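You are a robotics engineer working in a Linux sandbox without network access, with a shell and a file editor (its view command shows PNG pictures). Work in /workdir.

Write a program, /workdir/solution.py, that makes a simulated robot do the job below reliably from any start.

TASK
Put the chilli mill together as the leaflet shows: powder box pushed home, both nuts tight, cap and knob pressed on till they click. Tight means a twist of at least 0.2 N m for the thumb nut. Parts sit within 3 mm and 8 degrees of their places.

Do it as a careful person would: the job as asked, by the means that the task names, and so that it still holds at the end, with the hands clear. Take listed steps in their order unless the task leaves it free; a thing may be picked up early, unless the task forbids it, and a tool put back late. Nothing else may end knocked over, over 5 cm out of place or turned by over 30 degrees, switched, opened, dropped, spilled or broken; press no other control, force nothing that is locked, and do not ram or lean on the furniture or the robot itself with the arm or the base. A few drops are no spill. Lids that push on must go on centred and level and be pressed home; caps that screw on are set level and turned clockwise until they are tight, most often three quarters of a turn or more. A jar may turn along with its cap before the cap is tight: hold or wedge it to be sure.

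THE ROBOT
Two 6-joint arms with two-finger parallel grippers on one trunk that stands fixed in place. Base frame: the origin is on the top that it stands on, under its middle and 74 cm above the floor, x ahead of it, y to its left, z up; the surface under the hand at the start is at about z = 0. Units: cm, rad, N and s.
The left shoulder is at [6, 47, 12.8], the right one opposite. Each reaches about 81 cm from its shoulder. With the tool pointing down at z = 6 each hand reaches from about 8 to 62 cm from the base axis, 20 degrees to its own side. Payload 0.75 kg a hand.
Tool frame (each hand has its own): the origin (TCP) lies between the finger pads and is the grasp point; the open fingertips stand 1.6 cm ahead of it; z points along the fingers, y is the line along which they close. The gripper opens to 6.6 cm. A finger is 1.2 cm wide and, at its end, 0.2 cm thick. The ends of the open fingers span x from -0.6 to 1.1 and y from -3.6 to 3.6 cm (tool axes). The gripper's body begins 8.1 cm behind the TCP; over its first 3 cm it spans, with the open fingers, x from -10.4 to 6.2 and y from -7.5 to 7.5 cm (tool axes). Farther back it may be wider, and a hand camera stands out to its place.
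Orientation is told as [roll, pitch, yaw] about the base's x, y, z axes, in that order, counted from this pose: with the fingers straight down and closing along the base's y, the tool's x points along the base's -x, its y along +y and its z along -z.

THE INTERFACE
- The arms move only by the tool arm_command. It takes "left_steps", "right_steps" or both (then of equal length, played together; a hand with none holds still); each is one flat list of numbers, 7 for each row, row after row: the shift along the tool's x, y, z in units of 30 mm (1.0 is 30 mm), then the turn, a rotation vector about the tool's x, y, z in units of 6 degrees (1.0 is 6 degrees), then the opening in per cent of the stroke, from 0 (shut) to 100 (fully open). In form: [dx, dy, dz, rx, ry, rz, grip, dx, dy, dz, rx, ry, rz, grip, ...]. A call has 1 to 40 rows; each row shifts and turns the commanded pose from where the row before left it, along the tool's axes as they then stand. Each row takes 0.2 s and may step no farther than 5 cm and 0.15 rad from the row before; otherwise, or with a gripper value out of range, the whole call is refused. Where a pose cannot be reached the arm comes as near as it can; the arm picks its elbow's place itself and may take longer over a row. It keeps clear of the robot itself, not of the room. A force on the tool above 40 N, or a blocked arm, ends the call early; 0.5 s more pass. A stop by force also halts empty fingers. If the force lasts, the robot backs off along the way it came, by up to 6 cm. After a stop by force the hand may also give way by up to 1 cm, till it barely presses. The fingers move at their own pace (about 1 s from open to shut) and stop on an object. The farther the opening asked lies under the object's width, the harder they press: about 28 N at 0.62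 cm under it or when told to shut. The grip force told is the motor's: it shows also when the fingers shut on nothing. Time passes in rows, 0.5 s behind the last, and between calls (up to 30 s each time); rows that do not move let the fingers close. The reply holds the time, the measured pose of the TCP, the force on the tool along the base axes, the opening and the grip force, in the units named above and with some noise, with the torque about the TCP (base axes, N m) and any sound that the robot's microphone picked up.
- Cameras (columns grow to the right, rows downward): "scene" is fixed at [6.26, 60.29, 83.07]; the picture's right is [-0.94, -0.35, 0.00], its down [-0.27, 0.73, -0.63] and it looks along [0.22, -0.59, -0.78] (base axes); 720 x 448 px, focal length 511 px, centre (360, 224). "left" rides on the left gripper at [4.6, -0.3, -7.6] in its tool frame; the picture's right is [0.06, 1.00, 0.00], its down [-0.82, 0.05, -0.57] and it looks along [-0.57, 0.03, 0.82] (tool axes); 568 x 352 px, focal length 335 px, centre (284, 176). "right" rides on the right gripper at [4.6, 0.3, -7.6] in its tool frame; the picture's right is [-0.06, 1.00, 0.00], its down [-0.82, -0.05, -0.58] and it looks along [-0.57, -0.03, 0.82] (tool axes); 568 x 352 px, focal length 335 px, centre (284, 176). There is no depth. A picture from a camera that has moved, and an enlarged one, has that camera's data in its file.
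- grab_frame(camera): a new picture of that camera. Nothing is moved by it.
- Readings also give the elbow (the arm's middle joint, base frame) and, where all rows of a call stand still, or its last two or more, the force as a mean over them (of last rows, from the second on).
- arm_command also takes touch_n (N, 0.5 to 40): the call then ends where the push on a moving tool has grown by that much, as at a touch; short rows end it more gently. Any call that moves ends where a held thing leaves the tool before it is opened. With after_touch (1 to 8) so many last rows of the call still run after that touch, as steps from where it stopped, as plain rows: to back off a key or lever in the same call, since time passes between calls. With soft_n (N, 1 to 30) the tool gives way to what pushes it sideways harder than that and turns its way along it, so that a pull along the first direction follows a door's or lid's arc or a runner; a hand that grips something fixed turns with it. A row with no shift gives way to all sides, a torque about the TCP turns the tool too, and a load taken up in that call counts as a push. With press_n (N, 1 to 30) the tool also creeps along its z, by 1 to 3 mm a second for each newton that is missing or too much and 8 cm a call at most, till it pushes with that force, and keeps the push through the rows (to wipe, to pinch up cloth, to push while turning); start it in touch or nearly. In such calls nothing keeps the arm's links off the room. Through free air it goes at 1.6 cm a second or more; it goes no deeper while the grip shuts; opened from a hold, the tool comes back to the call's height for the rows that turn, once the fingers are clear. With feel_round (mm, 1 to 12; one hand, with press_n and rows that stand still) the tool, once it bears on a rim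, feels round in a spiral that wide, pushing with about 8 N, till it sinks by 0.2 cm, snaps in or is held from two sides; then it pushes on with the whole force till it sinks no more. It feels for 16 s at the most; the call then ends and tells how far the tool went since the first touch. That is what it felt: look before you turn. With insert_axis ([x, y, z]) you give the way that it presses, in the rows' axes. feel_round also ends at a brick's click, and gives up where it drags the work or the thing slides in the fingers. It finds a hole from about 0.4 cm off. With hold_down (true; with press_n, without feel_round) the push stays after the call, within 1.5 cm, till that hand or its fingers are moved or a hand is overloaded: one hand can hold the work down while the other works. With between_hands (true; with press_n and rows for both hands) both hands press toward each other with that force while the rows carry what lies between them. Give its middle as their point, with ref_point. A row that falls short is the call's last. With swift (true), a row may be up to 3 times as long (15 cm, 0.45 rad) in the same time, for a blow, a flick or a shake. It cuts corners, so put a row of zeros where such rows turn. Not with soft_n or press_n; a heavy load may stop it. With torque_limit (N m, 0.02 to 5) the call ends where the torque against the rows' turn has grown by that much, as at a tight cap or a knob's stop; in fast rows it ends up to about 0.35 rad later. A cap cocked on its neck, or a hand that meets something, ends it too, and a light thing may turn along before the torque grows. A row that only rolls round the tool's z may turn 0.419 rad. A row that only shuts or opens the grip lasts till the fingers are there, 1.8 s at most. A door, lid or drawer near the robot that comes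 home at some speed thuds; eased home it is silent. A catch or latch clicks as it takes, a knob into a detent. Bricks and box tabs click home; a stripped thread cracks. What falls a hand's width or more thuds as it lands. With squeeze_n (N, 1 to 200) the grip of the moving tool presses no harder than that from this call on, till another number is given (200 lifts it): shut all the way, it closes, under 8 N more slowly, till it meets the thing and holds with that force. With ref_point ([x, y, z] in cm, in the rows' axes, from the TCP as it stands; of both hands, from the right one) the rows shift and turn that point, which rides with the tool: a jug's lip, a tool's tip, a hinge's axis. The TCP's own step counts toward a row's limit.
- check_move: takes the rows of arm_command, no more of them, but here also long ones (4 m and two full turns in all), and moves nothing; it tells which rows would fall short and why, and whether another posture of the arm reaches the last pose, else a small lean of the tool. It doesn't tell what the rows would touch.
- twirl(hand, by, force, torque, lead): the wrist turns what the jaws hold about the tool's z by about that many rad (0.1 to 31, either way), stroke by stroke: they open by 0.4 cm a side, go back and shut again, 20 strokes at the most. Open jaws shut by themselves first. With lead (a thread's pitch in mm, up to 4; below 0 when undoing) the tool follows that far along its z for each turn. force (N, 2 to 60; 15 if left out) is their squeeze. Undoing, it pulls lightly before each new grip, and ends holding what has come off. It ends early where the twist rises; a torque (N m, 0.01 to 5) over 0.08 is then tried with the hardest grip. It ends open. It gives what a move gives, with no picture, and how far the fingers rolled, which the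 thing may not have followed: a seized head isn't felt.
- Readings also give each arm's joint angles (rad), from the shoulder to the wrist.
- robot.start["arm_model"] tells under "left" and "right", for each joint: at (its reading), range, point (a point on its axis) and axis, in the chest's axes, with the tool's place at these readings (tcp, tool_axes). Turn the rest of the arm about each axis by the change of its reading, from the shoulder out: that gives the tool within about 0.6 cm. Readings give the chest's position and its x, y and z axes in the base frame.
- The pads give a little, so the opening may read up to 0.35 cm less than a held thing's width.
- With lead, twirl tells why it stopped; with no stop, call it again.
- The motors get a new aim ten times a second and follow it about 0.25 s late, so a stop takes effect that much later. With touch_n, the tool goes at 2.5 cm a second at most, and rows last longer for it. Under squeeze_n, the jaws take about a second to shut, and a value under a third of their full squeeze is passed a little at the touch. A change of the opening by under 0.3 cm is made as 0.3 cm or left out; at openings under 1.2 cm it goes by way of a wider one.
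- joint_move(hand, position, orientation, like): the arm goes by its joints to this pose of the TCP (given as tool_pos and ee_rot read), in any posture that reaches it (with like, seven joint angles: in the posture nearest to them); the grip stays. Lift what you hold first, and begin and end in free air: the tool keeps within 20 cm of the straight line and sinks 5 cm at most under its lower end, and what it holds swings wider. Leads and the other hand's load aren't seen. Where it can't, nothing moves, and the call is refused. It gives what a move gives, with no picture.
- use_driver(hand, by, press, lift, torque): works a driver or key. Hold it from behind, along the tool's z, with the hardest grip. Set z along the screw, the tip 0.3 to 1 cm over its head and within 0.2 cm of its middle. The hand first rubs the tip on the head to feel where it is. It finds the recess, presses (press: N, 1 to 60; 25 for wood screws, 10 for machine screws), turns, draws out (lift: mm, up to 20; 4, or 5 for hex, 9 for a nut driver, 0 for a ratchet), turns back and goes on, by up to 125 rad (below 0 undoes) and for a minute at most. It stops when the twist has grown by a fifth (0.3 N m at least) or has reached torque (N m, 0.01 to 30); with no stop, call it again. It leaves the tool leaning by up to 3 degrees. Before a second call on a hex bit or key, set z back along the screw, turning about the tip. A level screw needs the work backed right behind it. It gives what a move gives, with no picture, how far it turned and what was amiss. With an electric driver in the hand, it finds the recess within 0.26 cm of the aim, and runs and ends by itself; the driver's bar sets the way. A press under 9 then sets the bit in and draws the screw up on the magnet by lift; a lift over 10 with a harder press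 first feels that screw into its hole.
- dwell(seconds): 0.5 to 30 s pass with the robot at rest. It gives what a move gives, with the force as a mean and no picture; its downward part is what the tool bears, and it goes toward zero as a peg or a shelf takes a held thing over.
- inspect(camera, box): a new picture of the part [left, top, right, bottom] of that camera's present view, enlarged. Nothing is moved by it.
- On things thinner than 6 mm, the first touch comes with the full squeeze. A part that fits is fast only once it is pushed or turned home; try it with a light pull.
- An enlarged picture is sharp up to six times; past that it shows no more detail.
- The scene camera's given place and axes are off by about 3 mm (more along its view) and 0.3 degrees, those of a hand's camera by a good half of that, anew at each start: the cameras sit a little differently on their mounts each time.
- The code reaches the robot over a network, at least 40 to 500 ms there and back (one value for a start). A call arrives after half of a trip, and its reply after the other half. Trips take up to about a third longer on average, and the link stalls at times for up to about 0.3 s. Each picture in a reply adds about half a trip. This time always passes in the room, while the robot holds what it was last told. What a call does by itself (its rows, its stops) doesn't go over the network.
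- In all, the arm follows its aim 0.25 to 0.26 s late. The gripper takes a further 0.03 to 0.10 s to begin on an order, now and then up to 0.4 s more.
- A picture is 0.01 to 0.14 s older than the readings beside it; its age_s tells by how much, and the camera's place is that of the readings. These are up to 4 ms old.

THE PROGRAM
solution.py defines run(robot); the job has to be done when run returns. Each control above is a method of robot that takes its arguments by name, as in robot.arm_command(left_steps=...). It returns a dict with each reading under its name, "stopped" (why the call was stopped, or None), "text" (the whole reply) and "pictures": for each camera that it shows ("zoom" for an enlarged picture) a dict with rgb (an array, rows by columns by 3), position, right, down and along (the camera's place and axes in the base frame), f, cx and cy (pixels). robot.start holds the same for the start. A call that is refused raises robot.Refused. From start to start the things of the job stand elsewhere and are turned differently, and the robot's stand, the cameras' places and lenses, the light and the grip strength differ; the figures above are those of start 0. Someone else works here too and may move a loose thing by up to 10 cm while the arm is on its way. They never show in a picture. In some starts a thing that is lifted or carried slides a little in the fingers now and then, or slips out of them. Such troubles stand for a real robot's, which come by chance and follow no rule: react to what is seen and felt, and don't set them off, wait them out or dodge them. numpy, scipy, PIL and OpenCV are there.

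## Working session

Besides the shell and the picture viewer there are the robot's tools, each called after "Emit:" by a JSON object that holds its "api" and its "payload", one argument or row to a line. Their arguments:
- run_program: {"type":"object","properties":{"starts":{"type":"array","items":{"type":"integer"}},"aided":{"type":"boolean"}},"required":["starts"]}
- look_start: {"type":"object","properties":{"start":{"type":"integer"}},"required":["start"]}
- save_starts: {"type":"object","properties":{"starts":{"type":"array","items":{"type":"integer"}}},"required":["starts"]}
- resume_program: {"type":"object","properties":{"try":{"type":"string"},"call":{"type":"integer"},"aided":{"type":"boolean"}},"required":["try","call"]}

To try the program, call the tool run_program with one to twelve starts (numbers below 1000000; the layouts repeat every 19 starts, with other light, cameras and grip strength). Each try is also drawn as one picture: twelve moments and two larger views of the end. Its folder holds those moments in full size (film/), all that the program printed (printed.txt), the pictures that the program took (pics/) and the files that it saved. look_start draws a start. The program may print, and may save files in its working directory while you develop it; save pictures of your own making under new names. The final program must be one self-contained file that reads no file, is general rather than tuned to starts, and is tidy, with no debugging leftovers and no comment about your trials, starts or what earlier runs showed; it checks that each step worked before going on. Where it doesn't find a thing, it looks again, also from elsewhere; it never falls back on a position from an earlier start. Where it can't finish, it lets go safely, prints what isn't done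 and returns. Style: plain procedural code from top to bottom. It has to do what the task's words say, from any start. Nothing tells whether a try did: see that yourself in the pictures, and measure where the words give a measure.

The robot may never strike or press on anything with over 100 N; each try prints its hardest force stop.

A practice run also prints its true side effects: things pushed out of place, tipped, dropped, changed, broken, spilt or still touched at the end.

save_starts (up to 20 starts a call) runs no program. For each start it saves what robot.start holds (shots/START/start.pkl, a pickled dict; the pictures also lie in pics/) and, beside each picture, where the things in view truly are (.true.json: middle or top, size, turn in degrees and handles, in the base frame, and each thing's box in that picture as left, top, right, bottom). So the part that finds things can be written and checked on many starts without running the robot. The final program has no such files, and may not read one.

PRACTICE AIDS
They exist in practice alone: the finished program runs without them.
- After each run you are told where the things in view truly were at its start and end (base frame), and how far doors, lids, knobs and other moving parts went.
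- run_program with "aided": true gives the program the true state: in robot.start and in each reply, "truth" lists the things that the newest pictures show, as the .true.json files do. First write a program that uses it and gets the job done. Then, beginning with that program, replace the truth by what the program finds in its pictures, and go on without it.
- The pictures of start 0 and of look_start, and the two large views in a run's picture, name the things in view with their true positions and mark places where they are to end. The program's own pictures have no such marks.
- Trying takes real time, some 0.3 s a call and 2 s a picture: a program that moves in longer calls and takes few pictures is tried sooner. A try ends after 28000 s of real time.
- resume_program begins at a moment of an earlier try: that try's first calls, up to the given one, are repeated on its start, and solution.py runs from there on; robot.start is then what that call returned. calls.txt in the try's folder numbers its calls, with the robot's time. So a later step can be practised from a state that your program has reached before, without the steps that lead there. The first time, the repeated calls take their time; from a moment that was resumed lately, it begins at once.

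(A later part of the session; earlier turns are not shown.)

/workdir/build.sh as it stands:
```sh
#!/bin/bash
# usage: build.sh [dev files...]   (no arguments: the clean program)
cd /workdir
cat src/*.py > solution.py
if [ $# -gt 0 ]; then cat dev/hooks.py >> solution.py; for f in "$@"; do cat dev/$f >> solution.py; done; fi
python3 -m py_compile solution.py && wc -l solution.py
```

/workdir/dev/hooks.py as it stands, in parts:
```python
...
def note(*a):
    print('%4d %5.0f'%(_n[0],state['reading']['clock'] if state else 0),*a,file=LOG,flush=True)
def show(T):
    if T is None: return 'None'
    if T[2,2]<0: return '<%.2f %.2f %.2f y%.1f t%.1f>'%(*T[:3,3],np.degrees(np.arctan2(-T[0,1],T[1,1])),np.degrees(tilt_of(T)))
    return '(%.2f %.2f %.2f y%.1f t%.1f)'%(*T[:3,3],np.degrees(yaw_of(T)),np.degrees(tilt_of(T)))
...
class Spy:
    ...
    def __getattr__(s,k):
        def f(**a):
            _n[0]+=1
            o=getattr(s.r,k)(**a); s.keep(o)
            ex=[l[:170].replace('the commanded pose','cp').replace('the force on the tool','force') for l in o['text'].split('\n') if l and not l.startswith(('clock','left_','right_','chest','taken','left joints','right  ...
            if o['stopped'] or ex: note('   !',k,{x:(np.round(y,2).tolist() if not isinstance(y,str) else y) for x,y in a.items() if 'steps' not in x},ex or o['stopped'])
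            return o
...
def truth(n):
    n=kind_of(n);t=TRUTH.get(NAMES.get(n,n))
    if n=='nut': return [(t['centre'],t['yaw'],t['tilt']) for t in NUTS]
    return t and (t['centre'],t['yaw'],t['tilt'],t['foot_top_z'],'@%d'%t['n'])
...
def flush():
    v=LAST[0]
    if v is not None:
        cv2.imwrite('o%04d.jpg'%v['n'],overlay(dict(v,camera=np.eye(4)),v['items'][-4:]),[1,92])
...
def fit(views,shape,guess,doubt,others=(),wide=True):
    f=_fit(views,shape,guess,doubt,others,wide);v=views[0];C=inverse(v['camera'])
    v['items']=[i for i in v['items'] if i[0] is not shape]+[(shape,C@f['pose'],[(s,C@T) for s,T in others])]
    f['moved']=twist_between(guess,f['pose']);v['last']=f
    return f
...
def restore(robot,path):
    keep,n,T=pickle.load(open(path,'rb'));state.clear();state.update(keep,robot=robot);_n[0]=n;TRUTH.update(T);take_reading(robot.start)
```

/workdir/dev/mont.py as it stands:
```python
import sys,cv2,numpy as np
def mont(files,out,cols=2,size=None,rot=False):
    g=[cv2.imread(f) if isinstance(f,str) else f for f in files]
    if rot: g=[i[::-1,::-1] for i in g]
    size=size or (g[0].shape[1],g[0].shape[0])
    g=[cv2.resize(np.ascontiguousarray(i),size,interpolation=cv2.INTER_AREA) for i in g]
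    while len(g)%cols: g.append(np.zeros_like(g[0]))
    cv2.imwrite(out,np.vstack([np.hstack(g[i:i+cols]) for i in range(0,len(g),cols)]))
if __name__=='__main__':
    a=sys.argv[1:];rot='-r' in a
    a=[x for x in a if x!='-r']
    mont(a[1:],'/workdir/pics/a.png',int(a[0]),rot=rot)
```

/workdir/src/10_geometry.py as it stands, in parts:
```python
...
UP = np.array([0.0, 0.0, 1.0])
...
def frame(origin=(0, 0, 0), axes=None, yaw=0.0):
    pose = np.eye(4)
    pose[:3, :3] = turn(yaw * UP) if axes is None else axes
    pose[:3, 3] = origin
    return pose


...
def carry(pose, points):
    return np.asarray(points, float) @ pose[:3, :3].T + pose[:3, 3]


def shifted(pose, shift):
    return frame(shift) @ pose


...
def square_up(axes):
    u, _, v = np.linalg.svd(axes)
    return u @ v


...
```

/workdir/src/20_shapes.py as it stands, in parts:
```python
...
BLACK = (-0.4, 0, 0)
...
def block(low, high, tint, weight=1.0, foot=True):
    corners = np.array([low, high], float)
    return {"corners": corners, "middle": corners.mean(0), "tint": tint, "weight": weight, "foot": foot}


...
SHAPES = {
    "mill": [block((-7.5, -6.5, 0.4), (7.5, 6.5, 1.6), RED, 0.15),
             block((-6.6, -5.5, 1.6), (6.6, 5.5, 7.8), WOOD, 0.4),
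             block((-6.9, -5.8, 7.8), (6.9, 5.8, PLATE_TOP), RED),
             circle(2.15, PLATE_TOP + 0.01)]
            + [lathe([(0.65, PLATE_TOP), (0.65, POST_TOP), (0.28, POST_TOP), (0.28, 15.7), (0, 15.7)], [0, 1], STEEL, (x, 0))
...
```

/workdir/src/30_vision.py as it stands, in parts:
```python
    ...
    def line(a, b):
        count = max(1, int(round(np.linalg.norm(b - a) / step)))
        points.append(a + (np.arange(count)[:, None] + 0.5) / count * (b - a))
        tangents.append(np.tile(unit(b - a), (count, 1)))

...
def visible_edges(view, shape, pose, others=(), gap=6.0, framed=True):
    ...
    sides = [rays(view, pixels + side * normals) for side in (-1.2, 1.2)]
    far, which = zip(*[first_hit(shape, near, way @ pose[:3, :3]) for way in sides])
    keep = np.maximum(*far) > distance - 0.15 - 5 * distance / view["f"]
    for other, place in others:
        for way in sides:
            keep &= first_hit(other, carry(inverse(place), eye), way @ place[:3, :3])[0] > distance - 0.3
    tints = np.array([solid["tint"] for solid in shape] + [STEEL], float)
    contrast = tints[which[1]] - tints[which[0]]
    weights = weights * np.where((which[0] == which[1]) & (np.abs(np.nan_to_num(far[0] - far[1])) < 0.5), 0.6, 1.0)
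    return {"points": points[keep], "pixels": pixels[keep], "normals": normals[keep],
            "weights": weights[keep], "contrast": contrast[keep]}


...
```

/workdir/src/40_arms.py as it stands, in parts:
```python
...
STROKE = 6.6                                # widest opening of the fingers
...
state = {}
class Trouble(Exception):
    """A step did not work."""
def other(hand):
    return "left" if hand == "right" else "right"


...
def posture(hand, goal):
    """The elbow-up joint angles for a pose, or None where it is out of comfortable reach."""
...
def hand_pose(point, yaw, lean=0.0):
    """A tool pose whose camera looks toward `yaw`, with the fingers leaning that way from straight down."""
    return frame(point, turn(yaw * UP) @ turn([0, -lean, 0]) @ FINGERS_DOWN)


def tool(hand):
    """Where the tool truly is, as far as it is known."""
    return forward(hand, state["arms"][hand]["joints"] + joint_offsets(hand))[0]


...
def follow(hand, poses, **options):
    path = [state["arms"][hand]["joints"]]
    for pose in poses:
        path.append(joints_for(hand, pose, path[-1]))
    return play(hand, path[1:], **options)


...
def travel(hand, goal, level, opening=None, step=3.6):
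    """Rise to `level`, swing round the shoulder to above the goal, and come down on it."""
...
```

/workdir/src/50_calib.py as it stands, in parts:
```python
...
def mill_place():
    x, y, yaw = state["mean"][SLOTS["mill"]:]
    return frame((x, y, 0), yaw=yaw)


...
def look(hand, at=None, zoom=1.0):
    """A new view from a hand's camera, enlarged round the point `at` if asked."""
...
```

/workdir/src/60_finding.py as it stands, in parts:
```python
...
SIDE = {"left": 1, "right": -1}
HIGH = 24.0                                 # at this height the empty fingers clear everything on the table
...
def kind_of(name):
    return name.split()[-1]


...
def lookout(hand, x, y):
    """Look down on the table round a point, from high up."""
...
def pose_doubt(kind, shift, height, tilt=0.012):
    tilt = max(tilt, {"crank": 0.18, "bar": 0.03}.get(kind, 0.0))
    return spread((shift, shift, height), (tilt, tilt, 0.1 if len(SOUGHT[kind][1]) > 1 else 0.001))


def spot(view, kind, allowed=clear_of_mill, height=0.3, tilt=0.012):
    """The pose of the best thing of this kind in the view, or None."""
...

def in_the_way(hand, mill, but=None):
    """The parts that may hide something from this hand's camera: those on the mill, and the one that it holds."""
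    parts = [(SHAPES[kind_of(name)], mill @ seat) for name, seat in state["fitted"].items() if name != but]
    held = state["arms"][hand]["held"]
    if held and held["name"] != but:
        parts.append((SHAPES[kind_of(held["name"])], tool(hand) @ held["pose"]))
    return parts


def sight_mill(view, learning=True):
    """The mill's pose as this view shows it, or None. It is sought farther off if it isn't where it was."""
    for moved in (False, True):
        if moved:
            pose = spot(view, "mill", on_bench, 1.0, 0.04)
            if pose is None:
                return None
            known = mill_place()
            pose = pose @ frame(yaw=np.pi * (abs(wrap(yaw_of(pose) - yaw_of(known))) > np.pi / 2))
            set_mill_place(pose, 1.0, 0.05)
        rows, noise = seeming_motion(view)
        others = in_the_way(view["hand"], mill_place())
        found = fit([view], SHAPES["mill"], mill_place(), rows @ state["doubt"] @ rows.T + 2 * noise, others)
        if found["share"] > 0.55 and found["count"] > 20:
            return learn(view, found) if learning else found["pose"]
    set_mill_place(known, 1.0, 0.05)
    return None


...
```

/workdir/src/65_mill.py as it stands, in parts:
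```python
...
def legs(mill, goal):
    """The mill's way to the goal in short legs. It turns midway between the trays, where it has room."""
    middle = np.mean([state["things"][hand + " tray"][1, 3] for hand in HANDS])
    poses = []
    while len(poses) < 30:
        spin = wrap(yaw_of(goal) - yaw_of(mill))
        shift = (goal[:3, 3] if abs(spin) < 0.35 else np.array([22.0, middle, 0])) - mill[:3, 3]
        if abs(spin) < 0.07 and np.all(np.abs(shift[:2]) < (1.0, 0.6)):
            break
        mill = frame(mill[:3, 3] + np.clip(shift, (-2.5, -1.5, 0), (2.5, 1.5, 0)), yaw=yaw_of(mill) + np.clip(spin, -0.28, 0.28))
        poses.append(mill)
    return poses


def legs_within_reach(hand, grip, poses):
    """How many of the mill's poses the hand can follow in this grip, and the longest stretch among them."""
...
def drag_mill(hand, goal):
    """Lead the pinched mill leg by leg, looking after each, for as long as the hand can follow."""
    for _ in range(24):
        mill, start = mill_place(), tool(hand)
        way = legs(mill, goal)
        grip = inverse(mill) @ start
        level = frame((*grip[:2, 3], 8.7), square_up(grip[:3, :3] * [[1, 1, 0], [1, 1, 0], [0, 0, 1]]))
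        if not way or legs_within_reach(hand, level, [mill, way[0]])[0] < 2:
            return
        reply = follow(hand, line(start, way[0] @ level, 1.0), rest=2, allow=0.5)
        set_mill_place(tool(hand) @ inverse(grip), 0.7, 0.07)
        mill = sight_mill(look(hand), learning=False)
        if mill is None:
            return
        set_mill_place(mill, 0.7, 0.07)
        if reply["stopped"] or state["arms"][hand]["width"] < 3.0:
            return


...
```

```bash
cd /workdir && for d in $(ls -d runs/* | tail -2); do echo $d; cut -c1-200 $d/log.txt; done
```

```text
runs/013_start26
   6     8   mill l 0.83 111 [-0.02  0.   -0.56] (37.98 -5.23 -0.03 y-88.7 t0.1) ([36.8, -6.8, 7.9], -92.0)
   8    13   mill l 0.63 113 [-0.32 -0.65  0.31] (38.02 -5.79 0.07 y-90.8 t0.1) ([36.8, -6.8, 7.9], -92.0)
  10    16   mill l 0.71 164 [-0.12 -0.56 -0.17] (38.06 -6.27 -0.04 y-91.6 t0.1) ([36.8, -6.8, 7.9], -92.0)
  14    23   mill r 0.66 119 [-2.98 -0.94 -1.03] (37.43 -6.57 -0.03 y-92.0 t0.3) ([36.8, -6.8, 7.9], -92.0)
  16    25   mill r 0.65 147 [ 0.02 -0.19 -0.05] (37.12 -6.89 -0.03 y-92.5 t0.2) ([36.8, -6.8, 7.9], -92.0)
  18    28   mill r 0.65 159 [-0.07 -0.01 -0.07] (37.06 -6.90 -0.04 y-92.5 t0.1) ([36.8, -6.8, 7.9], -92.0)
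  20    31 goal (18.50 -2.25 0.00 y170.0 t0.0) (37.09 -6.92 0.00 y-92.7 t0.0) ([36.8, -6.8, 7.9], -92.0, 0, [0.0, 15.7], '@20')
  20    31 SAVED survey
  22    36   mill r 0.78 103 [-0.23 -0.12  0.05] (37.00 -7.01 0.03 y-92.4 t0.1) ([36.8, -6.8, 7.9], -92.0)
  24    38   mill r 0.89 105 [-0.04  0.03  0.01] (37.06 -6.96 0.01 y-92.5 t0.2) ([36.8, -6.8, 7.9], -92.0)
  29    42    ! arm_command {'touch_n': 8} ["stopped in row 4 (right hand): force changed by as much as was asked; cp now lies on the row's line, as far along as the tool got"]
  32    48   mill r 0.84 79 [-0.22 -0.07  0.02] (36.15 -7.89 0.02 y-100.8 t0.2) ([35.9, -7.7, 7.9], -100.0) [21.1, 10.4, 7.1] [-0.16, 0.35, 0.83] 3.87
  34    52   mill r 0.57 48 [-0.03  0.13  0.1 ] (34.89 -8.60 0.10 y-110.3 t0.2) ([34.8, -8.4, 7.9], -109.0) [16.3, -9.9, 16.6] [0.01, -0.1, 0.98] 4.03
  36    55   mill r 0.61 75 [ 0.43  0.16 -0.03] (33.49 -8.74 -0.03 y-121.7 t0.2) ([33.2, -8.6, 7.9], -122.0) [9.2, -28.1, 23.7] [-0.52, -0.5, 0.58] 4.29
  37    55    ! arm_command {} ['stops so far: 1, the hardest at 40 N', 'stopped in row 4 (right hand): force passed its limit at 40 N (the readings are from after the stop); cp is now the measured on
  38    57   mill r 0.59 70 [-0.13 -0.04  0.02] (33.17 -8.66 0.02 y-124.3 t0.2) ([32.9, -8.5, 7.9], -124.0) [-2.2, -3.6, -2.0] [0.42, -0.09, 0.29] 4.22
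  39    57    ! arm_command {'soft_n': 1} ['stops so far: 1, the hardest at 40 N']
  40    59    ! arm_command {} ['stops so far: 1, the hardest at 40 N']
  41    60    ! arm_command {} ['stops so far: 1, the hardest at 40 N']
  42    62   mill r 0.74 114 [-0.05  0.04  0.02] (33.13 -8.63 0.01 y-124.5 t0.1) ([32.9, -8.5, 7.9], -124.0)
  43    62    ! arm_command {} ['stops so far: 1, the hardest at 40 N']
  44    65   mill r 0.80 98 [ 0.06 -0.05  0.05] (33.18 -8.72 0.04 y-124.3 t0.1) ([32.9, -8.5, 7.9], -124.0)
  45    65    ! arm_command {} ['stops so far: 1, the hardest at 40 N']
  46    67   mill r 0.88 114 [0.04 0.04 0.03] (33.17 -8.67 0.02 y-124.3 t0.1) ([32.9, -8.5, 7.9], -124.0)
  47    67    ! arm_command {} ['stops so far: 1, the hardest at 40 N']
  48    68    ! arm_command {} ['stops so far: 1, the hardest at 40 N']
  49    69    ! arm_command {'touch_n': 8} ['stops so far: 1, the hardest at 40 N']
  50    71    ! arm_command {'squeeze_n': 200} ['stops so far: 1, the hardest at 40 N']
  51    72    ! arm_command {} ['stops so far: 1, the hardest at 40 N']
  52    76   mill r 0.93 86 [-0.2   0.17 -0.02] (31.94 -9.06 -0.02 y-135.2 t0.4) ([31.7, -8.9, 7.9], -135.0) [16.5, 1.9, 3.9] [0.56, 0.79, 0.55] 4.32
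  53    76    ! arm_command {} ['stops so far: 1, the hardest at 40 N']
  54    79   mill r 0.95 89 [0.05 0.14 0.  ] (29.68 -8.38 0.00 y-151.1 t0.4) ([29.4, -8.3, 7.9], -151.0) [9.9, -10.4, 1.9] [0.2, 0.19, 0.24] 4.35
  55    79    ! arm_command {} ['stops so far: 1, the hardest at 40 N']
  56    82   mill r 0.95 88 [-0.02 -0.19  0.  ] (27.38 -7.58 0.00 y-166.7 t0.3) ([27.1, -7.5, 7.9], -167.0) [13.4, -5.0, 0.3] [0.02, 0.16, -0.08] 4.29
  57    82    ! arm_command {} ['stops so far: 1, the hardest at 40 N']
  58    86   mill r 0.94 86 [-0.12 -0.02  0.01] (25.13 -7.47 0.01 y180.0 t0.2) ([24.9, -7.4, 7.9], -180.0) [17.2, 5.5, -1.0] [0.1, -0.11, -0.16] 4.35
  59    86    ! arm_command {} ['stops so far: 1, the hardest at 40 N']
  60    89   mill r 0.94 87 [ 0.21 -0.04  0.08] (22.63 -6.40 0.08 y168.0 t0.3) ([22.4, -6.3, 7.9], 168.0) [7.7, -17.0, -1.0] [0.99, -0.49, -0.42] 4.35
  61    89    ! arm_command {} ['stops so far: 1, the hardest at 40 N']
  62    92   mill r 0.94 88 [-0.06 -0.07  0.  ] (20.89 -5.13 0.00 y166.3 t0.1) ([20.6, -5.1, 7.9], 167.0) [9.6, -21.8, -1.6] [0.91, -0.38, -1.11] 4.35
  63    92    ! arm_command {} ['stops so far: 1, the hardest at 40 N']
  64    94   mill r 0.95 87 [-0.05 -0.1   0.07] (18.88 -3.93 0.07 y166.5 t0.2) ([18.7, -3.8, 7.9], 167.0) [12.1, -18.2, 1.2] [0.74, -0.68, -1.19] 4.29
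  65    94    ! arm_command {} ['stops so far: 1, the hardest at 40 N']
  66    96   mill r 0.94 86 [ 0.14 -0.09  0.12] (17.92 -2.49 0.12 y168.7 t0.4) ([17.7, -2.4, 8.0], 169.0) [7.7, -22.2, 2.0] [0.92, -0.91, -1.22] 4.26
  67    96    ! arm_command {'soft_n': 1} ['stops so far: 1, the hardest at 40 N']
  68    98    ! arm_command {} ['stops so far: 1, the hardest at 40 N']
  69    99    ! arm_command {} ['stops so far: 1, the hardest at 40 N']
  70   101   mill r 0.82 103 [-0.32 -0.1   0.03] (17.64 -2.63 0.02 y169.2 t0.3) ([17.4, -2.5, 7.9], 170.0)
  70   101 done (17.69 -2.70 0.00 y169.1 t0.0) ([17.4, -2.5, 7.9], 170.0, 0, [0.0, 15.7], '@70')
  70   101 SAVED mill
runs/013_start29
   6     8   mill l 0.62 121 [ 0.03  0.01 -0.69] (31.11 10.30 -0.00 y-25.9 t0.2) ([31.2, 9.6, 7.9], -27.0)
   8    13   mill l 0.67 158 [-0.21 -0.58  0.2 ] (31.27 10.02 0.05 y-26.3 t0.1) ([31.2, 9.6, 7.9], -27.0)
  10    15   mill l 0.74 163 [-0.   -0.05  0.02] (31.36 10.03 0.01 y-26.4 t0.1) ([31.2, 9.6, 7.9], -27.0)
  14    22   mill r 0.67 84 [ 1.46 -0.5  -0.29] (31.31 9.98 -0.01 y-26.7 t0.2) ([31.2, 9.6, 7.9], -27.0)
  16    25   mill r 0.77 166 [-0.23  0.16  0.06] (31.12 9.89 0.02 y-26.4 t0.1) ([31.2, 9.6, 7.9], -27.0)
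  18    28   mill r 0.68 150 [0.01 0.1  0.07] (31.19 9.87 0.02 y-26.6 t0.2) ([31.2, 9.6, 7.9], -27.0)
  20    31 goal (19.50 3.50 0.00 y170.0 t0.0) (31.16 9.84 0.00 y-26.5 t0.0) ([31.2, 9.6, 7.9], -27.0, 0, [0.0, 15.7], '@20')
  20    31 SAVED survey
  22    35   mill l 0.67 103 [-0.1  -0.07  0.1 ] (31.25 9.75 0.05 y-26.8 t0.1) ([31.2, 9.6, 7.9], -27.0)
  24    37   mill l 0.86 113 [-0.02 -0.02  0.05] (31.34 9.73 0.03 y-26.7 t0.0) ([31.2, 9.6, 7.9], -27.0)
  31    45   mill l 0.90 80 [-0.1   0.1   0.06] (30.88 9.41 0.06 y-30.5 t0.2) ([30.7, 9.2, 7.9], -31.0) [14.8, -1.4, 1.0] [0.32, -0.12, 0.13] 4.42
  33    48   mill l 0.92 83 [ 0.3  -0.07  0.04] (28.41 8.43 0.04 y-40.8 t0.1) ([28.2, 8.2, 7.9], -41.0) [18.4, -4.9, 0.0] [0.21, -0.05, 0.04] 4.62
  35    52   mill l 0.92 83 [0.13 0.03 0.02] (25.91 8.11 0.02 y-53.5 t0.0) ([25.7, 7.8, 7.9], -53.0) [15.9, -8.7, 0.2] [0.25, -0.96, 0.05] 4.79
  37    55   mill l 0.92 83 [ 0.07 -0.08  0.04] (23.11 8.53 0.04 y-66.7 t0.0) ([22.9, 8.3, 7.9], -67.0) [13.4, -5.6, -7.0] [-0.57, -1.53, 0.49] 4.9
  39    58   mill l 0.94 87 [0.04 0.14 0.15] (21.83 8.89 0.15 y-80.0 t0.8) ([21.6, 8.5, 8.0], -80.0) [11.1, -4.5, -7.5] [-0.36, -1.09, 1.06] 4.9
  41    61   mill l 0.75 72 [-0.    0.12  0.04] (21.60 8.59 0.04 y-94.2 t0.2) ([21.4, 8.3, 8.1], -95.0) [8.2, 0.0, -9.5] [-0.39, -0.64, 1.04] 4.98
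  43    64   mill l 0.76 72 [-0.01  0.05  0.03] (21.94 8.21 0.03 y-111.4 t0.2) ([21.7, 7.9, 8.0], -112.0) [8.3, -1.0, -7.6] [-0.21, -0.37, 0.96] 4.96
  45    68   mill l 0.91 83 [0.01 0.03 0.09] (22.07 8.08 0.09 y-128.1 t0.1) ([21.8, 7.8, 7.9], -128.0) [11.0, -9.3, -6.5] [-0.3, -0.14, 0.86] 4.93
  47    71   mill l 0.91 82 [0.08 0.04 0.18] (21.92 8.15 0.18 y-144.3 t0.5) ([21.5, 7.9, 8.0], -144.0) [10.0, -9.1, -9.6] [-0.67, -0.17, 0.87] 4.93
  49    74   mill l 0.79 75 [-0.43  0.12 -0.09] (21.40 8.32 -0.09 y-160.0 t0.4) ([21.5, 8.0, 8.2], -161.0) [6.7, -3.0, -10.7] [-0.43, 0.03, 0.75] 4.96
  51    77   mill l 0.75 70 [ 0.02  0.12 -0.19] (22.00 8.03 -0.19 y-174.6 t0.6) ([22.0, 7.6, 8.3], -176.0) [0.3, 4.8, -11.8] [-0.82, 0.21, 0.79] 4.96
  53    81   mill l 0.70 67 [ 0.03  0.01 -0.17] (20.94 7.21 -0.17 y172.1 t0.3) ([20.7, 6.6, 8.5], 169.0) [11.7, 7.5, -0.9] [-0.57, 0.26, 0.86] 4.98
  55    83   mill l 0.93 85 [ 0.21 -0.4   0.02] (18.77 5.58 0.02 y165.2 t0.1) ([18.5, 5.4, 7.9], 165.0) [8.9, 12.7, -4.3] [-0.62, 0.39, 0.73] 4.9
  57    85   mill l 0.93 86 [-0.23 -0.    0.23] (18.82 5.14 0.23 y163.7 t0.6) ([18.6, 4.9, 8.0], 164.0) [2.8, 22.4, -2.1] [-0.28, 0.13, -0.04] 4.76
  59    87   mill l 0.93 84 [0.08 0.34 0.03] (18.70 3.44 0.03 y163.9 t0.1) ([18.4, 3.3, 7.9], 164.0) [-2.0, 19.8, -0.7] [0.11, 0.16, -0.26] 4.59
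  61    90   mill l 0.93 83 [-0.02  0.12  0.07] (18.68 3.33 0.07 y164.1 t0.2) ([18.4, 3.1, 7.9], 164.0) [0.5, 2.6, -5.0] [0.0, 0.31, -0.73] 4.48
  63    92   mill l 0.96 85 [0.01 0.15 0.07] (18.69 3.28 0.07 y164.7 t0.1) ([18.4, 3.1, 7.9], 165.0) [-2.6, -4.5, -7.1] [-0.09, 0.37, -0.87] 4.34
  65    94   mill l 0.91 90 [-0.04  0.08  0.08] (18.69 3.25 0.08 y166.2 t0.2) ([18.4, 3.1, 7.9], 166.0) [-2.7, -11.8, -8.8] [-0.67, 0.62, -1.11] 4.31
  69   100   mill l 0.85 124 [0.12 0.09 0.04] (18.81 3.32 0.03 y165.9 t0.1) ([18.6, 3.1, 7.9], 166.0)
  69   100 done (18.83 3.31 0.00 y165.9 t0.0) ([18.6, 3.1, 7.9], 166.0, 0, [0.0, 15.7], '@69')
  69   100 SAVED mill
```

```bash
cd /workdir && python3 - <<'EOF'
s=open('src/65_mill.py').read()
s=s.replace('''    for _ in range(24):
        mill, start''','''    height = tool(hand)[2, 3]
    for _ in range(24):
        mill, start''')
s=s.replace('''        level = frame((*grip[:2, 3], 8.7), square_up(grip[:3, :3] * [[1, 1, 0], [1, 1, 0], [0, 0, 1]]))
        if not way or legs_within_reach(hand, level, [mill, way[0]])[0] < 2:
            return
        reply = follow(hand, line(start, way[0] @ level, 1.0), rest=2, allow=0.5)
''','''        if not way or legs_within_reach(hand, grip, [mill, way[0]])[0] < 2:
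            return
        reply = follow(hand, line(start, shifted(way[0] @ grip, 0.3 * (height - start[2, 3]) * UP), 1.0), rest=1)
''')
s=s.replace("if abs(spin) < 0.07 and","if abs(spin) < 0.1 and")
open('src/65_mill.py','w').write(s)
s=open('src/30_vision.py').read()
s=s.replace('''    weights = weights * np.where((which[0] == which[1]) & (np.abs(np.nan_to_num(far[0] - far[1])) < 0.5), 0.6, 1.0)
''','''    weights = weights * np.where((which[0] == which[1]) & np.isclose(far[0], far[1], atol=0.5), 0.6, 1.0)
''')
open('src/30_vision.py','w').write(s)
s=open('src/60_finding.py').read()
s=s.replace('''def in_the_way(hand, mill, but=None):
    """The parts that may hide something from this hand's camera: those on the mill, and the one that it holds."""
    parts = [(SHAPES[kind_of(name)], mill @ seat) for name, seat in state["fitted"].items() if name != but]
    held = state["arms"][hand]["held"]
    if held and held["name"] != but:
        parts.append((SHAPES[kind_of(held["name"])], tool(hand) @ held["pose"]))
    return parts
''','''def hand_shape(width):
    steps = ((0.9, 0.8, -0.5, 1.5), (1.3, 2.2, -3.0, -0.5), (1.8, 4.0, -8.1, -3.0))
    return [block((-6.2, -7.5, -16), (6.2, 7.5, -8.1), BLACK)] + [
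        block((-wide, side * width / 2, back), (wide + 0.2, side * (width / 2 + thick), front), BLACK)
        for wide, thick, back, front in steps for side in (-1, 1)]


def in_the_way(hand, mill, but=None):
    """What may hide something from this hand's camera: the mill, the parts on it or held, and the other hand."""
    solids = [(hand_shape(state["arms"][other(hand)]["width"]), tool(other(hand)))]
    solids += [(SHAPES[kind_of(name)], mill @ seat) for name, seat in {"mill": np.eye(4), **state["fitted"]}.items() if name != but]
    for holder, arm in state["arms"].items():
        if arm["held"] and arm["held"]["name"] != but:
            solids.append((SHAPES[kind_of(arm["held"]["name"])], tool(holder) @ arm["held"]["pose"]))
    return solids
''')
s=s.replace('others = in_the_way(view["hand"], mill_place())','others = in_the_way(view["hand"], mill_place(), "mill")')
s+='''def watch(hand, point, yaw, distance, leans=(0.0, 0.2, 0.4, 0.6)):
    """Aim the hand's camera at a point from that far off, facing `yaw`, with the first lean that is within reach."""
    for lean in leans:
        pose = hand_pose(point, yaw, lean) @ frame((0.47 * distance - 4.6, 0, 7.6 - 0.88 * distance))
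        if posture(hand, pose) is not None:
            travel(hand, pose, HIGH, opening=STROKE)
            return True
    return False


def search_for(hand, name):
    """Look over the hand's side of the table for a part, first round its tray and then farther afield."""
    x, y = state["things"][hand + " tray"][:2, 3]
    for dx, dy in ((1, 0), (8, -9), (8, 9), (-9, -9), (-9, 9), (16, 0), (0, -20), (0, 20), (-16, 0)):
        view = lookout(hand, x + dx, np.clip(y + dy * SIDE[hand], -52, 52))
        pose = spot(view, kind_of(name))
        if pose is not None:
            return pose
    raise Trouble("the %s was not found" % name)


'''
open('src/60_finding.py','w').write(s)
s=open('dev/hooks.py').read()
s=s.replace("'left joints','right joints'","'left joints','right joints','stops so far'")
open('dev/hooks.py','w').write(s)
EOF
cat > dev/t1.py <<'EOF'
def run(robot):
    robot=Spy(robot);restore(robot,'/workdir/runs/013_start29/state_mill.pkl')
    try:
        h='left';P=search_for(h,'box');note(show(P),truth('box'))
        grip=hand_pose((0,-5.5,2),np.pi/2,.55)@frame((-.1,0,-.6))
        for k in (.55,.45,.35): note(k,posture(h,P@hand_pose((0,-5.5,2),np.pi/2,k)))
        travel(h,P@grip@frame((0,0,-5)),18);v=look(h);f=fit([v],SHAPES['box'],P,pose_doubt('box',.5,.3));note(show(f['pose']),f['share'])
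        P=f['pose']
        watch(h,carry(P,(0,-5,2)),-1.5,16);v=look(h);f=fit([v],SHAPES['box'],P,pose_doubt('box',.5,.3));note(show(f['pose']),f['share'])
        v=look(h,carry(P,(0,-5,2)),2.5);f=fit([v],SHAPES['box'],f['pose'],pose_doubt('box',.05,.05));note(show(f['pose']),f['share'])
    except Exception: note(traceback.format_exc())
    flush()
EOF
./build.sh t1.py; tail -2 runs/013_start29/calls.txt | cut -c1-100
cat > dev/last.sh <<'EOF'
#!/bin/bash
# last.sh [n runs] : print the logs
cd /workdir; for d in $(ls -d runs/* | tail -${1:-1}); do echo $d; cut -c1-${2:-220} $d/log.txt; done
EOF
cat > dev/ov.py <<'EOF'
import sys,glob,os
from mont import mont
# ov.py [run] n1 n2 ... : montage of overlays
a=sys.argv[1:];d=sorted(glob.glob('/workdir/runs/*'))[-1]
if a and '_' in a[0]: d='/workdir/runs/'+a.pop(0)
fs=[d+'/o%04d.jpg'%int(x) for x in a] if a else sorted(glob.glob(d+'/o*.jpg'))[-9:]
print([os.path.basename(f) for f in fs]);mont(fs,'/workdir/pics/a.png',3 if len(fs)>4 else 2,rot=True)
EOF
chmod +x dev/last.sh
```

```text
1256 solution.py
68 99.7 s arm_command
69 99.8 s grab_frame
```

Emit:
{"api": "resume_program", "payload": {
  "try": "013_start29",
  "call": 69,
  "aided": true
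}}

```text
start 29: the program ran to its end; ended at 117 s after 7 calls; force stops 0; side effects: none; picture: runs/014_start29/film.png
truly, at the start (base frame, cm): chilli mill middle [31.2, 9.6, 7.9], turned -27.0 degrees; powder box middle [24.2, 30.3, 2.4], turned -93.0 degrees; burr spindle middle [38.2, 26.9, 7.5], turned -93.0 degrees; ring burr middle [24.1, 42.3, 1.5], turned -93.0 degrees; brass hopper middle [36.5, 40.0, 2.8], turned -93.0 degrees; red bridge bar middle [40.0, -16.0, 1.6], turned -90.0 degrees; white spacer middle [24.0, -24.0, 1.4], turned -90.0 degrees; black crank middle [40.4, -34.4, 1.8], turned 171.0 degrees; thumb nut middle [24.0, -11.0, 1.1], turned -90.0 degrees; thumb nut middle [24.0, -17.5, 1.1], turned -90.0 degrees; domed cap middle [24.0, -30.0, 1.4], turned -90.0 degrees; wooden crank knob middle [33.5, -29.0, 2.2], turned -90.0 degrees; crank tray middle [31.5, -21.0, 0.7], turned -90.0 degrees; leaflet middle [58.6, 8.0, 13.3], turned -91.0 degrees; burr tray middle [30.8, 37.4, 1.2], turned -93.0 degrees
truly, at the end (base frame, cm): chilli mill middle [18.6, 3.1, 7.9], turned 166.0 degrees; powder box middle [24.2, 30.3, 2.4], turned -93.0 degrees; burr spindle middle [38.2, 26.9, 7.5], turned -93.0 degrees; ring burr middle [24.1, 42.3, 1.5], turned -93.0 degrees; brass hopper middle [36.5, 40.0, 2.8], turned -93.0 degrees; red bridge bar middle [40.0, -16.0, 1.6], turned -90.0 degrees; white spacer middle [24.0, -24.0, 1.4], turned -90.0 degrees; black crank middle [40.4, -34.4, 1.8], turned 171.0 degrees; thumb nut middle [24.0, -11.0, 1.1], turned -90.0 degrees; thumb nut middle [24.0, -17.5, 1.1], turned -90.0 degrees; domed cap middle [24.0, -30.0, 1.4], turned -90.0 degrees; wooden crank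 knob middle [33.5, -29.0, 2.2], turned -90.0 degrees; burr tray middle [30.8, 37.4, 1.2], turned -93.0 degrees; crank tray middle [31.5, -21.0, 0.7], turned -90.0 degrees
```

```bash
cd /workdir && dev/last.sh; python3 dev/ov.py
```

```text
runs/014_start29
  71   106 (24.68 30.28 0.12 y-93.6 t0.8) ([24.2, 30.3, 2.4], -93.0, 0, [0.4, 4.4], '@71')
  71   106 0.55 [ 1.38 -0.27  2.77 -0.89  0.69  2.04]
  71   106 0.45 [ 1.28 -0.29  2.74 -0.71  0.65  1.78]
  71   106 0.35 [ 1.18 -0.3   2.7  -0.52  0.64  1.52]
  73   110 (24.97 30.44 0.43 y-93.7 t1.3) 0.6234977944743291
  75   116 (24.70 30.39 0.32 y-93.8 t0.6) 0.664139741096226
  76   116 (24.68 30.38 0.32 y-93.7 t0.8) 0.5647320860567714
['o0071.jpg', 'o0073.jpg', 'o0075.jpg', 'o0076.jpg']
```

```bash
cd /workdir; ls; ls src dev; wc -l src/*.py; cat build.sh; cat src/10_geometry.py src/20_shapes.py
```

```text
__pycache__
build.sh
dev
pics
runs
shots
solution.py
src
start0
dev:
an1.py
an2.pkl
an2.py
an3.py
an4.py
basic.py
edges0.py
hooks.py
kin.py
last.sh
lib0.py
m2.py
m_mill.py
m_parts.py
meas.py
mont.py
ov.py
s1.py
s2.py
s3.py
s4.py
src.py
t1.py
t2.py
t3.py
v1.py

src:
00_head.py
10_geometry.py
20_shapes.py
30_vision.py
40_arms.py
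50_calib.py
60_finding.py
65_mill.py
    5 src/00_head.py
   82 src/10_geometry.py
  104 src/20_shapes.py
  330 src/30_vision.py
  239 src/40_arms.py
   99 src/50_calib.py
  209 src/60_finding.py
  108 src/65_mill.py
 1176 total
#!/bin/bash
# usage: build.sh [dev files...]   (no arguments: the clean program)
cd /workdir
cat src/*.py > solution.py
if [ $# -gt 0 ]; then cat dev/hooks.py >> solution.py; for f in "$@"; do cat dev/$f >> solution.py; done; fi
python3 -m py_compile solution.py && wc -l solution.py
# ---------------------------------------------------------------- geometry

UP = np.array([0.0, 0.0, 1.0])


def turn(vector):
    return Rotation.from_rotvec(vector).as_matrix()


def turn_of(matrix):
    return Rotation.from_matrix(matrix).as_rotvec()


def frame(origin=(0, 0, 0), axes=None, yaw=0.0):
    pose = np.eye(4)
    pose[:3, :3] = turn(yaw * UP) if axes is None else axes
    pose[:3, 3] = origin
    return pose


def inverse(pose):
    return frame(-pose[:3, :3].T @ pose[:3, 3], pose[:3, :3].T)


def carry(pose, points):
    return np.asarray(points, float) @ pose[:3, :3].T + pose[:3, 3]


def shifted(pose, shift):
    return frame(shift) @ pose


def twisted(pose, twist):
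    """The pose shifted by twist[:3] and turned about its own origin by twist[3:]."""
    return frame(pose[:3, 3] + twist[:3], turn(twist[3:]) @ pose[:3, :3])


def twist_between(first, second):
    return np.r_[second[:3, 3] - first[:3, 3], turn_of(second[:3, :3] @ first[:3, :3].T)]


def yaw_of(pose):
    return np.arctan2(pose[1, 0] - pose[0, 1], pose[0, 0] + pose[1, 1])


def tilt_of(pose):
    return np.arccos(np.clip(abs(pose[2, 2]), 0, 1))


def wrap(angle, period=2 * np.pi):
    return (angle + period / 2) % period - period / 2


def heading(angle):
    return np.array([np.cos(angle), np.sin(angle), 0.0])


def unit(vector):
    return vector / (np.linalg.norm(vector, axis=-1, keepdims=True) + 1e-12)


def cross_matrix(v):
    return np.array([[0, -v[2], v[1]], [v[2], 0, -v[0]], [-v[1], v[0], 0]])


def square_up(axes):
    u, _, v = np.linalg.svd(axes)
    return u @ v


def lever(arm):
    """Maps a twist about one point to the same motion told about a point `arm` farther on."""
    matrix = np.eye(6)
    matrix[:3, 3:] = -cross_matrix(arm)
    return matrix


def spread(shift, angle):
    """Covariance of a twist from its standard deviations, one or three for each half."""
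    return np.diag(np.r_[np.broadcast_to(shift, 3), np.broadcast_to(angle, 3)] ** 2.0)


# ---------------------------------------------------------------- the parts, in cm, each in its own frame

# Tints: the least step in lightness, redness and yellowness that a material makes against plain ground.
STEEL = (0, 0, 0)
RED = (0, 0.5, 0)
BRASS = (0, 0, 0.4)
WOOD = (0, 0.2, 0)
BLACK = (-0.4, 0, 0)
CREAM = (0.3, 0, 0)


def block(low, high, tint, weight=1.0, foot=True):
    corners = np.array([low, high], float)
    return {"corners": corners, "middle": corners.mean(0), "tint": tint, "weight": weight, "foot": foot}


def lathe(profile, rims, tint, at=(0, 0), weight=1.0, smooth=False):
    """A turned solid: (radius, height) points up its outside and down its inside; `rims` are the sharp ones."""
    profile, at = np.array(profile, float), np.array([at[0], at[1], 0.0])
    solid = {"profile": profile, "rims": list(rims), "at": at, "middle": at + profile[:, 1].mean() * UP,
             "tint": tint, "weight": weight}
    if smooth:
        outside = profile[:profile[:, 1].argmax() + 1]
        length = np.r_[0, np.cumsum(np.linalg.norm(np.diff(outside, axis=0), axis=1))]
        solid["curve"] = CubicSpline(length, outside)(np.linspace(0, length[-1], 400))
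    return solid


def circle(radius, height, at=(0, 0), weight=1.0):
    return lathe([(radius, height)], [0], STEEL, at, weight)


POST_X, POST_TOP, PLATE_TOP, FACE_Y, TRAY_FLOOR = 5.6, 13.85, 8.6, -5.5, 0.4
PIN_X = 7.0

SHAPES = {
    "mill": [block((-7.5, -6.5, 0.4), (7.5, 6.5, 1.6), RED, 0.15),
             block((-6.6, -5.5, 1.6), (6.6, 5.5, 7.8), WOOD, 0.4),
             block((-6.9, -5.8, 7.8), (6.9, 5.8, PLATE_TOP), RED),
             circle(2.15, PLATE_TOP + 0.01)]
            + [lathe([(0.65, PLATE_TOP), (0.65, POST_TOP), (0.28, POST_TOP), (0.28, 15.7), (0, 15.7)], [0, 1], STEEL, (x, 0))
               for x in (-POST_X, POST_X)],
    "tray": [block((-14, -15.5, 0.0), (14, 15.5, 1.2), CREAM)],
    "box": [block((-3.6, -3.6, 0), (3.6, 6.0, 0.4), WOOD, 0.0),
            block((-3.6, -3.6, 0), (-3.2, 6.0, 3.5), WOOD),
            block((3.2, -3.6, 0), (3.6, 6.0, 3.5), WOOD),
            block((-3.6, 5.6, 0), (3.6, 6.0, 3.5), WOOD),
            block((-3.6, -3.6, 0), (3.6, -3.2, 3.5), WOOD, 0.3),
            block((-4.2, -4.2, 0), (4.2, -3.6, 4.0), (-0.3, 0.2, 0)),
            block((-0.7, -6.0, 1.3), (0.7, -4.2, 2.7), BRASS, 0.0)],
    "spindle": [lathe([(0.4, 0), (0.4, 1.6)], [], STEEL, weight=0.0),
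                lathe([(0, 1.6), (1.42, 1.6), (1.3, 2.3), (0.62, 3.7), (0, 3.7)], [1], BLACK),
                lathe([(0.45, 3.7), (0.45, 10.4), (0, 10.4)], [0, 1], STEEL),
                block((-0.31, -0.31, 10.4), (0.31, 0.31, 12.0), STEEL),
                lathe([(0.29, 12.0), (0.29, 13.3), (0.2, 13.4), (0, 13.4)], [1], STEEL)],
    "stand": [block((-2.5, -2.5, 0), (2.5, 2.5, 2.0), WOOD)],
    "ring": [lathe([(2.1, 0), (2.1, 2.1), (1.57, 2.1), (1.6, 0)], [0, 1, 2, 3], BLACK)],
    "hopper": [lathe([(2.5, 0), (2.5, 1.2), (2.95, 1.8), (3.46, 2.4), (3.81, 3.2), (4.05, 4.0), (4.25, 4.8), (4.05, 4.8),
                      (3.6, 3.2), (3.2, 2.4), (2.2, 1.3), (2.2, 0)], [0, 6, 7], BRASS)],
    "bar": [block((-6.7, -1.2, 0), (6.7, 1.2, 0.7), RED), circle(0.49, 0.71)]
           + [circle(0.35, 0.71, (x, 0)) for x in (-POST_X, POST_X)],
    "nut": [lathe([(0.7, 0), (0.7, 0.4), (1.3, 0.4), (1.3, 1.35), (1.25, 1.4), (0.32, 1.4), (0.32, 0)], [2, 3, 5], BRASS)],
    "spacer": [lathe([(0.95, 0), (0.95, 1.95), (0.5, 1.95)], [0, 1], STEEL),
               lathe([(0.5, 1.95), (0.5, 0), (0, 0)], [0], BLACK)],
    "crank": [block((-1.1, -1, 0), (1.1, 1, 1.55), BLACK),
              block((1.1, -1, 0.1), (8.0, 1, 0.68), BLACK),
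              block((-0.34, -0.34, 1.55), (0.34, 0.34, 1.56), BLACK, 0.6),
              lathe([(0.35, 0.68), (0.35, 2.62), (0.27, 2.7), (0, 2.7)], [1], STEEL, (PIN_X, 0))],
    "cap": [lathe([(0.9, 0), (0.9, 0.7), (0.9, 1.3), (0.8, 1.7), (0.5, 1.9), (0, 2.0)], [0], STEEL, smooth=True)],
    "knob": [lathe([(0.93, 0), (0.85, 0.5), (0.91, 1), (1.07, 1.5), (1.25, 2), (1.34, 2.5), (1.23, 3), (0.85, 3.37), (0, 3.5)],
                   [0], WOOD, smooth=True)],
}

# Paints: bounds on lightness, redness and yellowness, counted from the tray's, and the share of a part that has them.
RED_PAINT = ((-9, 0.45, -0.2), (9, 9, 0.3), 0.4)
BRASS_PAINT = ((-9, 0.05, 0.45), (9, 0.8, 9), 0.5)
WOOD_PAINT = ((-9, 0.12, 0.08), (9, 0.45, 0.45), 0.6)
PAINTS = {
    "mill": RED_PAINT, "bar": RED_PAINT, "hopper": BRASS_PAINT, "nut": BRASS_PAINT,
    "box": WOOD_PAINT, "stand": WOOD_PAINT, "knob": WOOD_PAINT,
    "tray": ((-0.6, -0.1, -0.1), (0.6, 0.1, 0.1), 0.5),
    "spindle": ((-9, -0.14, -0.2), (9, 0.14, 0.12), 0.4),
    "ring": ((-1.4, -0.14, -0.2), (-0.3, 0.08, 0.03), 0.6),
    "spacer": ((-0.45, -0.1, -0.08), (0.6, 0.08, 0.08), 0.5),
    "crank": ((-9, -0.14, -0.2), (-0.65, 0.12, 0.1), 0.6),
    "cap": ((-0.2, -0.18, -0.3), (9, 0.03, -0.055), 0.1),
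}

# Where each part belongs, in the mill's frame: its front is -y and the crank points to the back.
SEATS = {
    "box": frame((0, FACE_Y + 3.6, 1.6)),
    "spindle": frame((0, 0, 6.2)),
    "ring": frame((0, 0, 7.8)),
    "hopper": frame((0, 0, PLATE_TOP)),
    "bar": frame((0, 0, POST_TOP)),
    "first nut": frame((-POST_X, 0, POST_TOP + 0.7)),
    "second nut": frame((POST_X, 0, POST_TOP + 0.7)),
    "spacer": frame((0, 0, POST_TOP + 0.7)),
    "crank": frame((0, 0, 16.6), yaw=np.pi / 2),
    "cap": frame((0, 0, 18.15)),
    "knob": frame((0, PIN_X, 17.3)),
}
```

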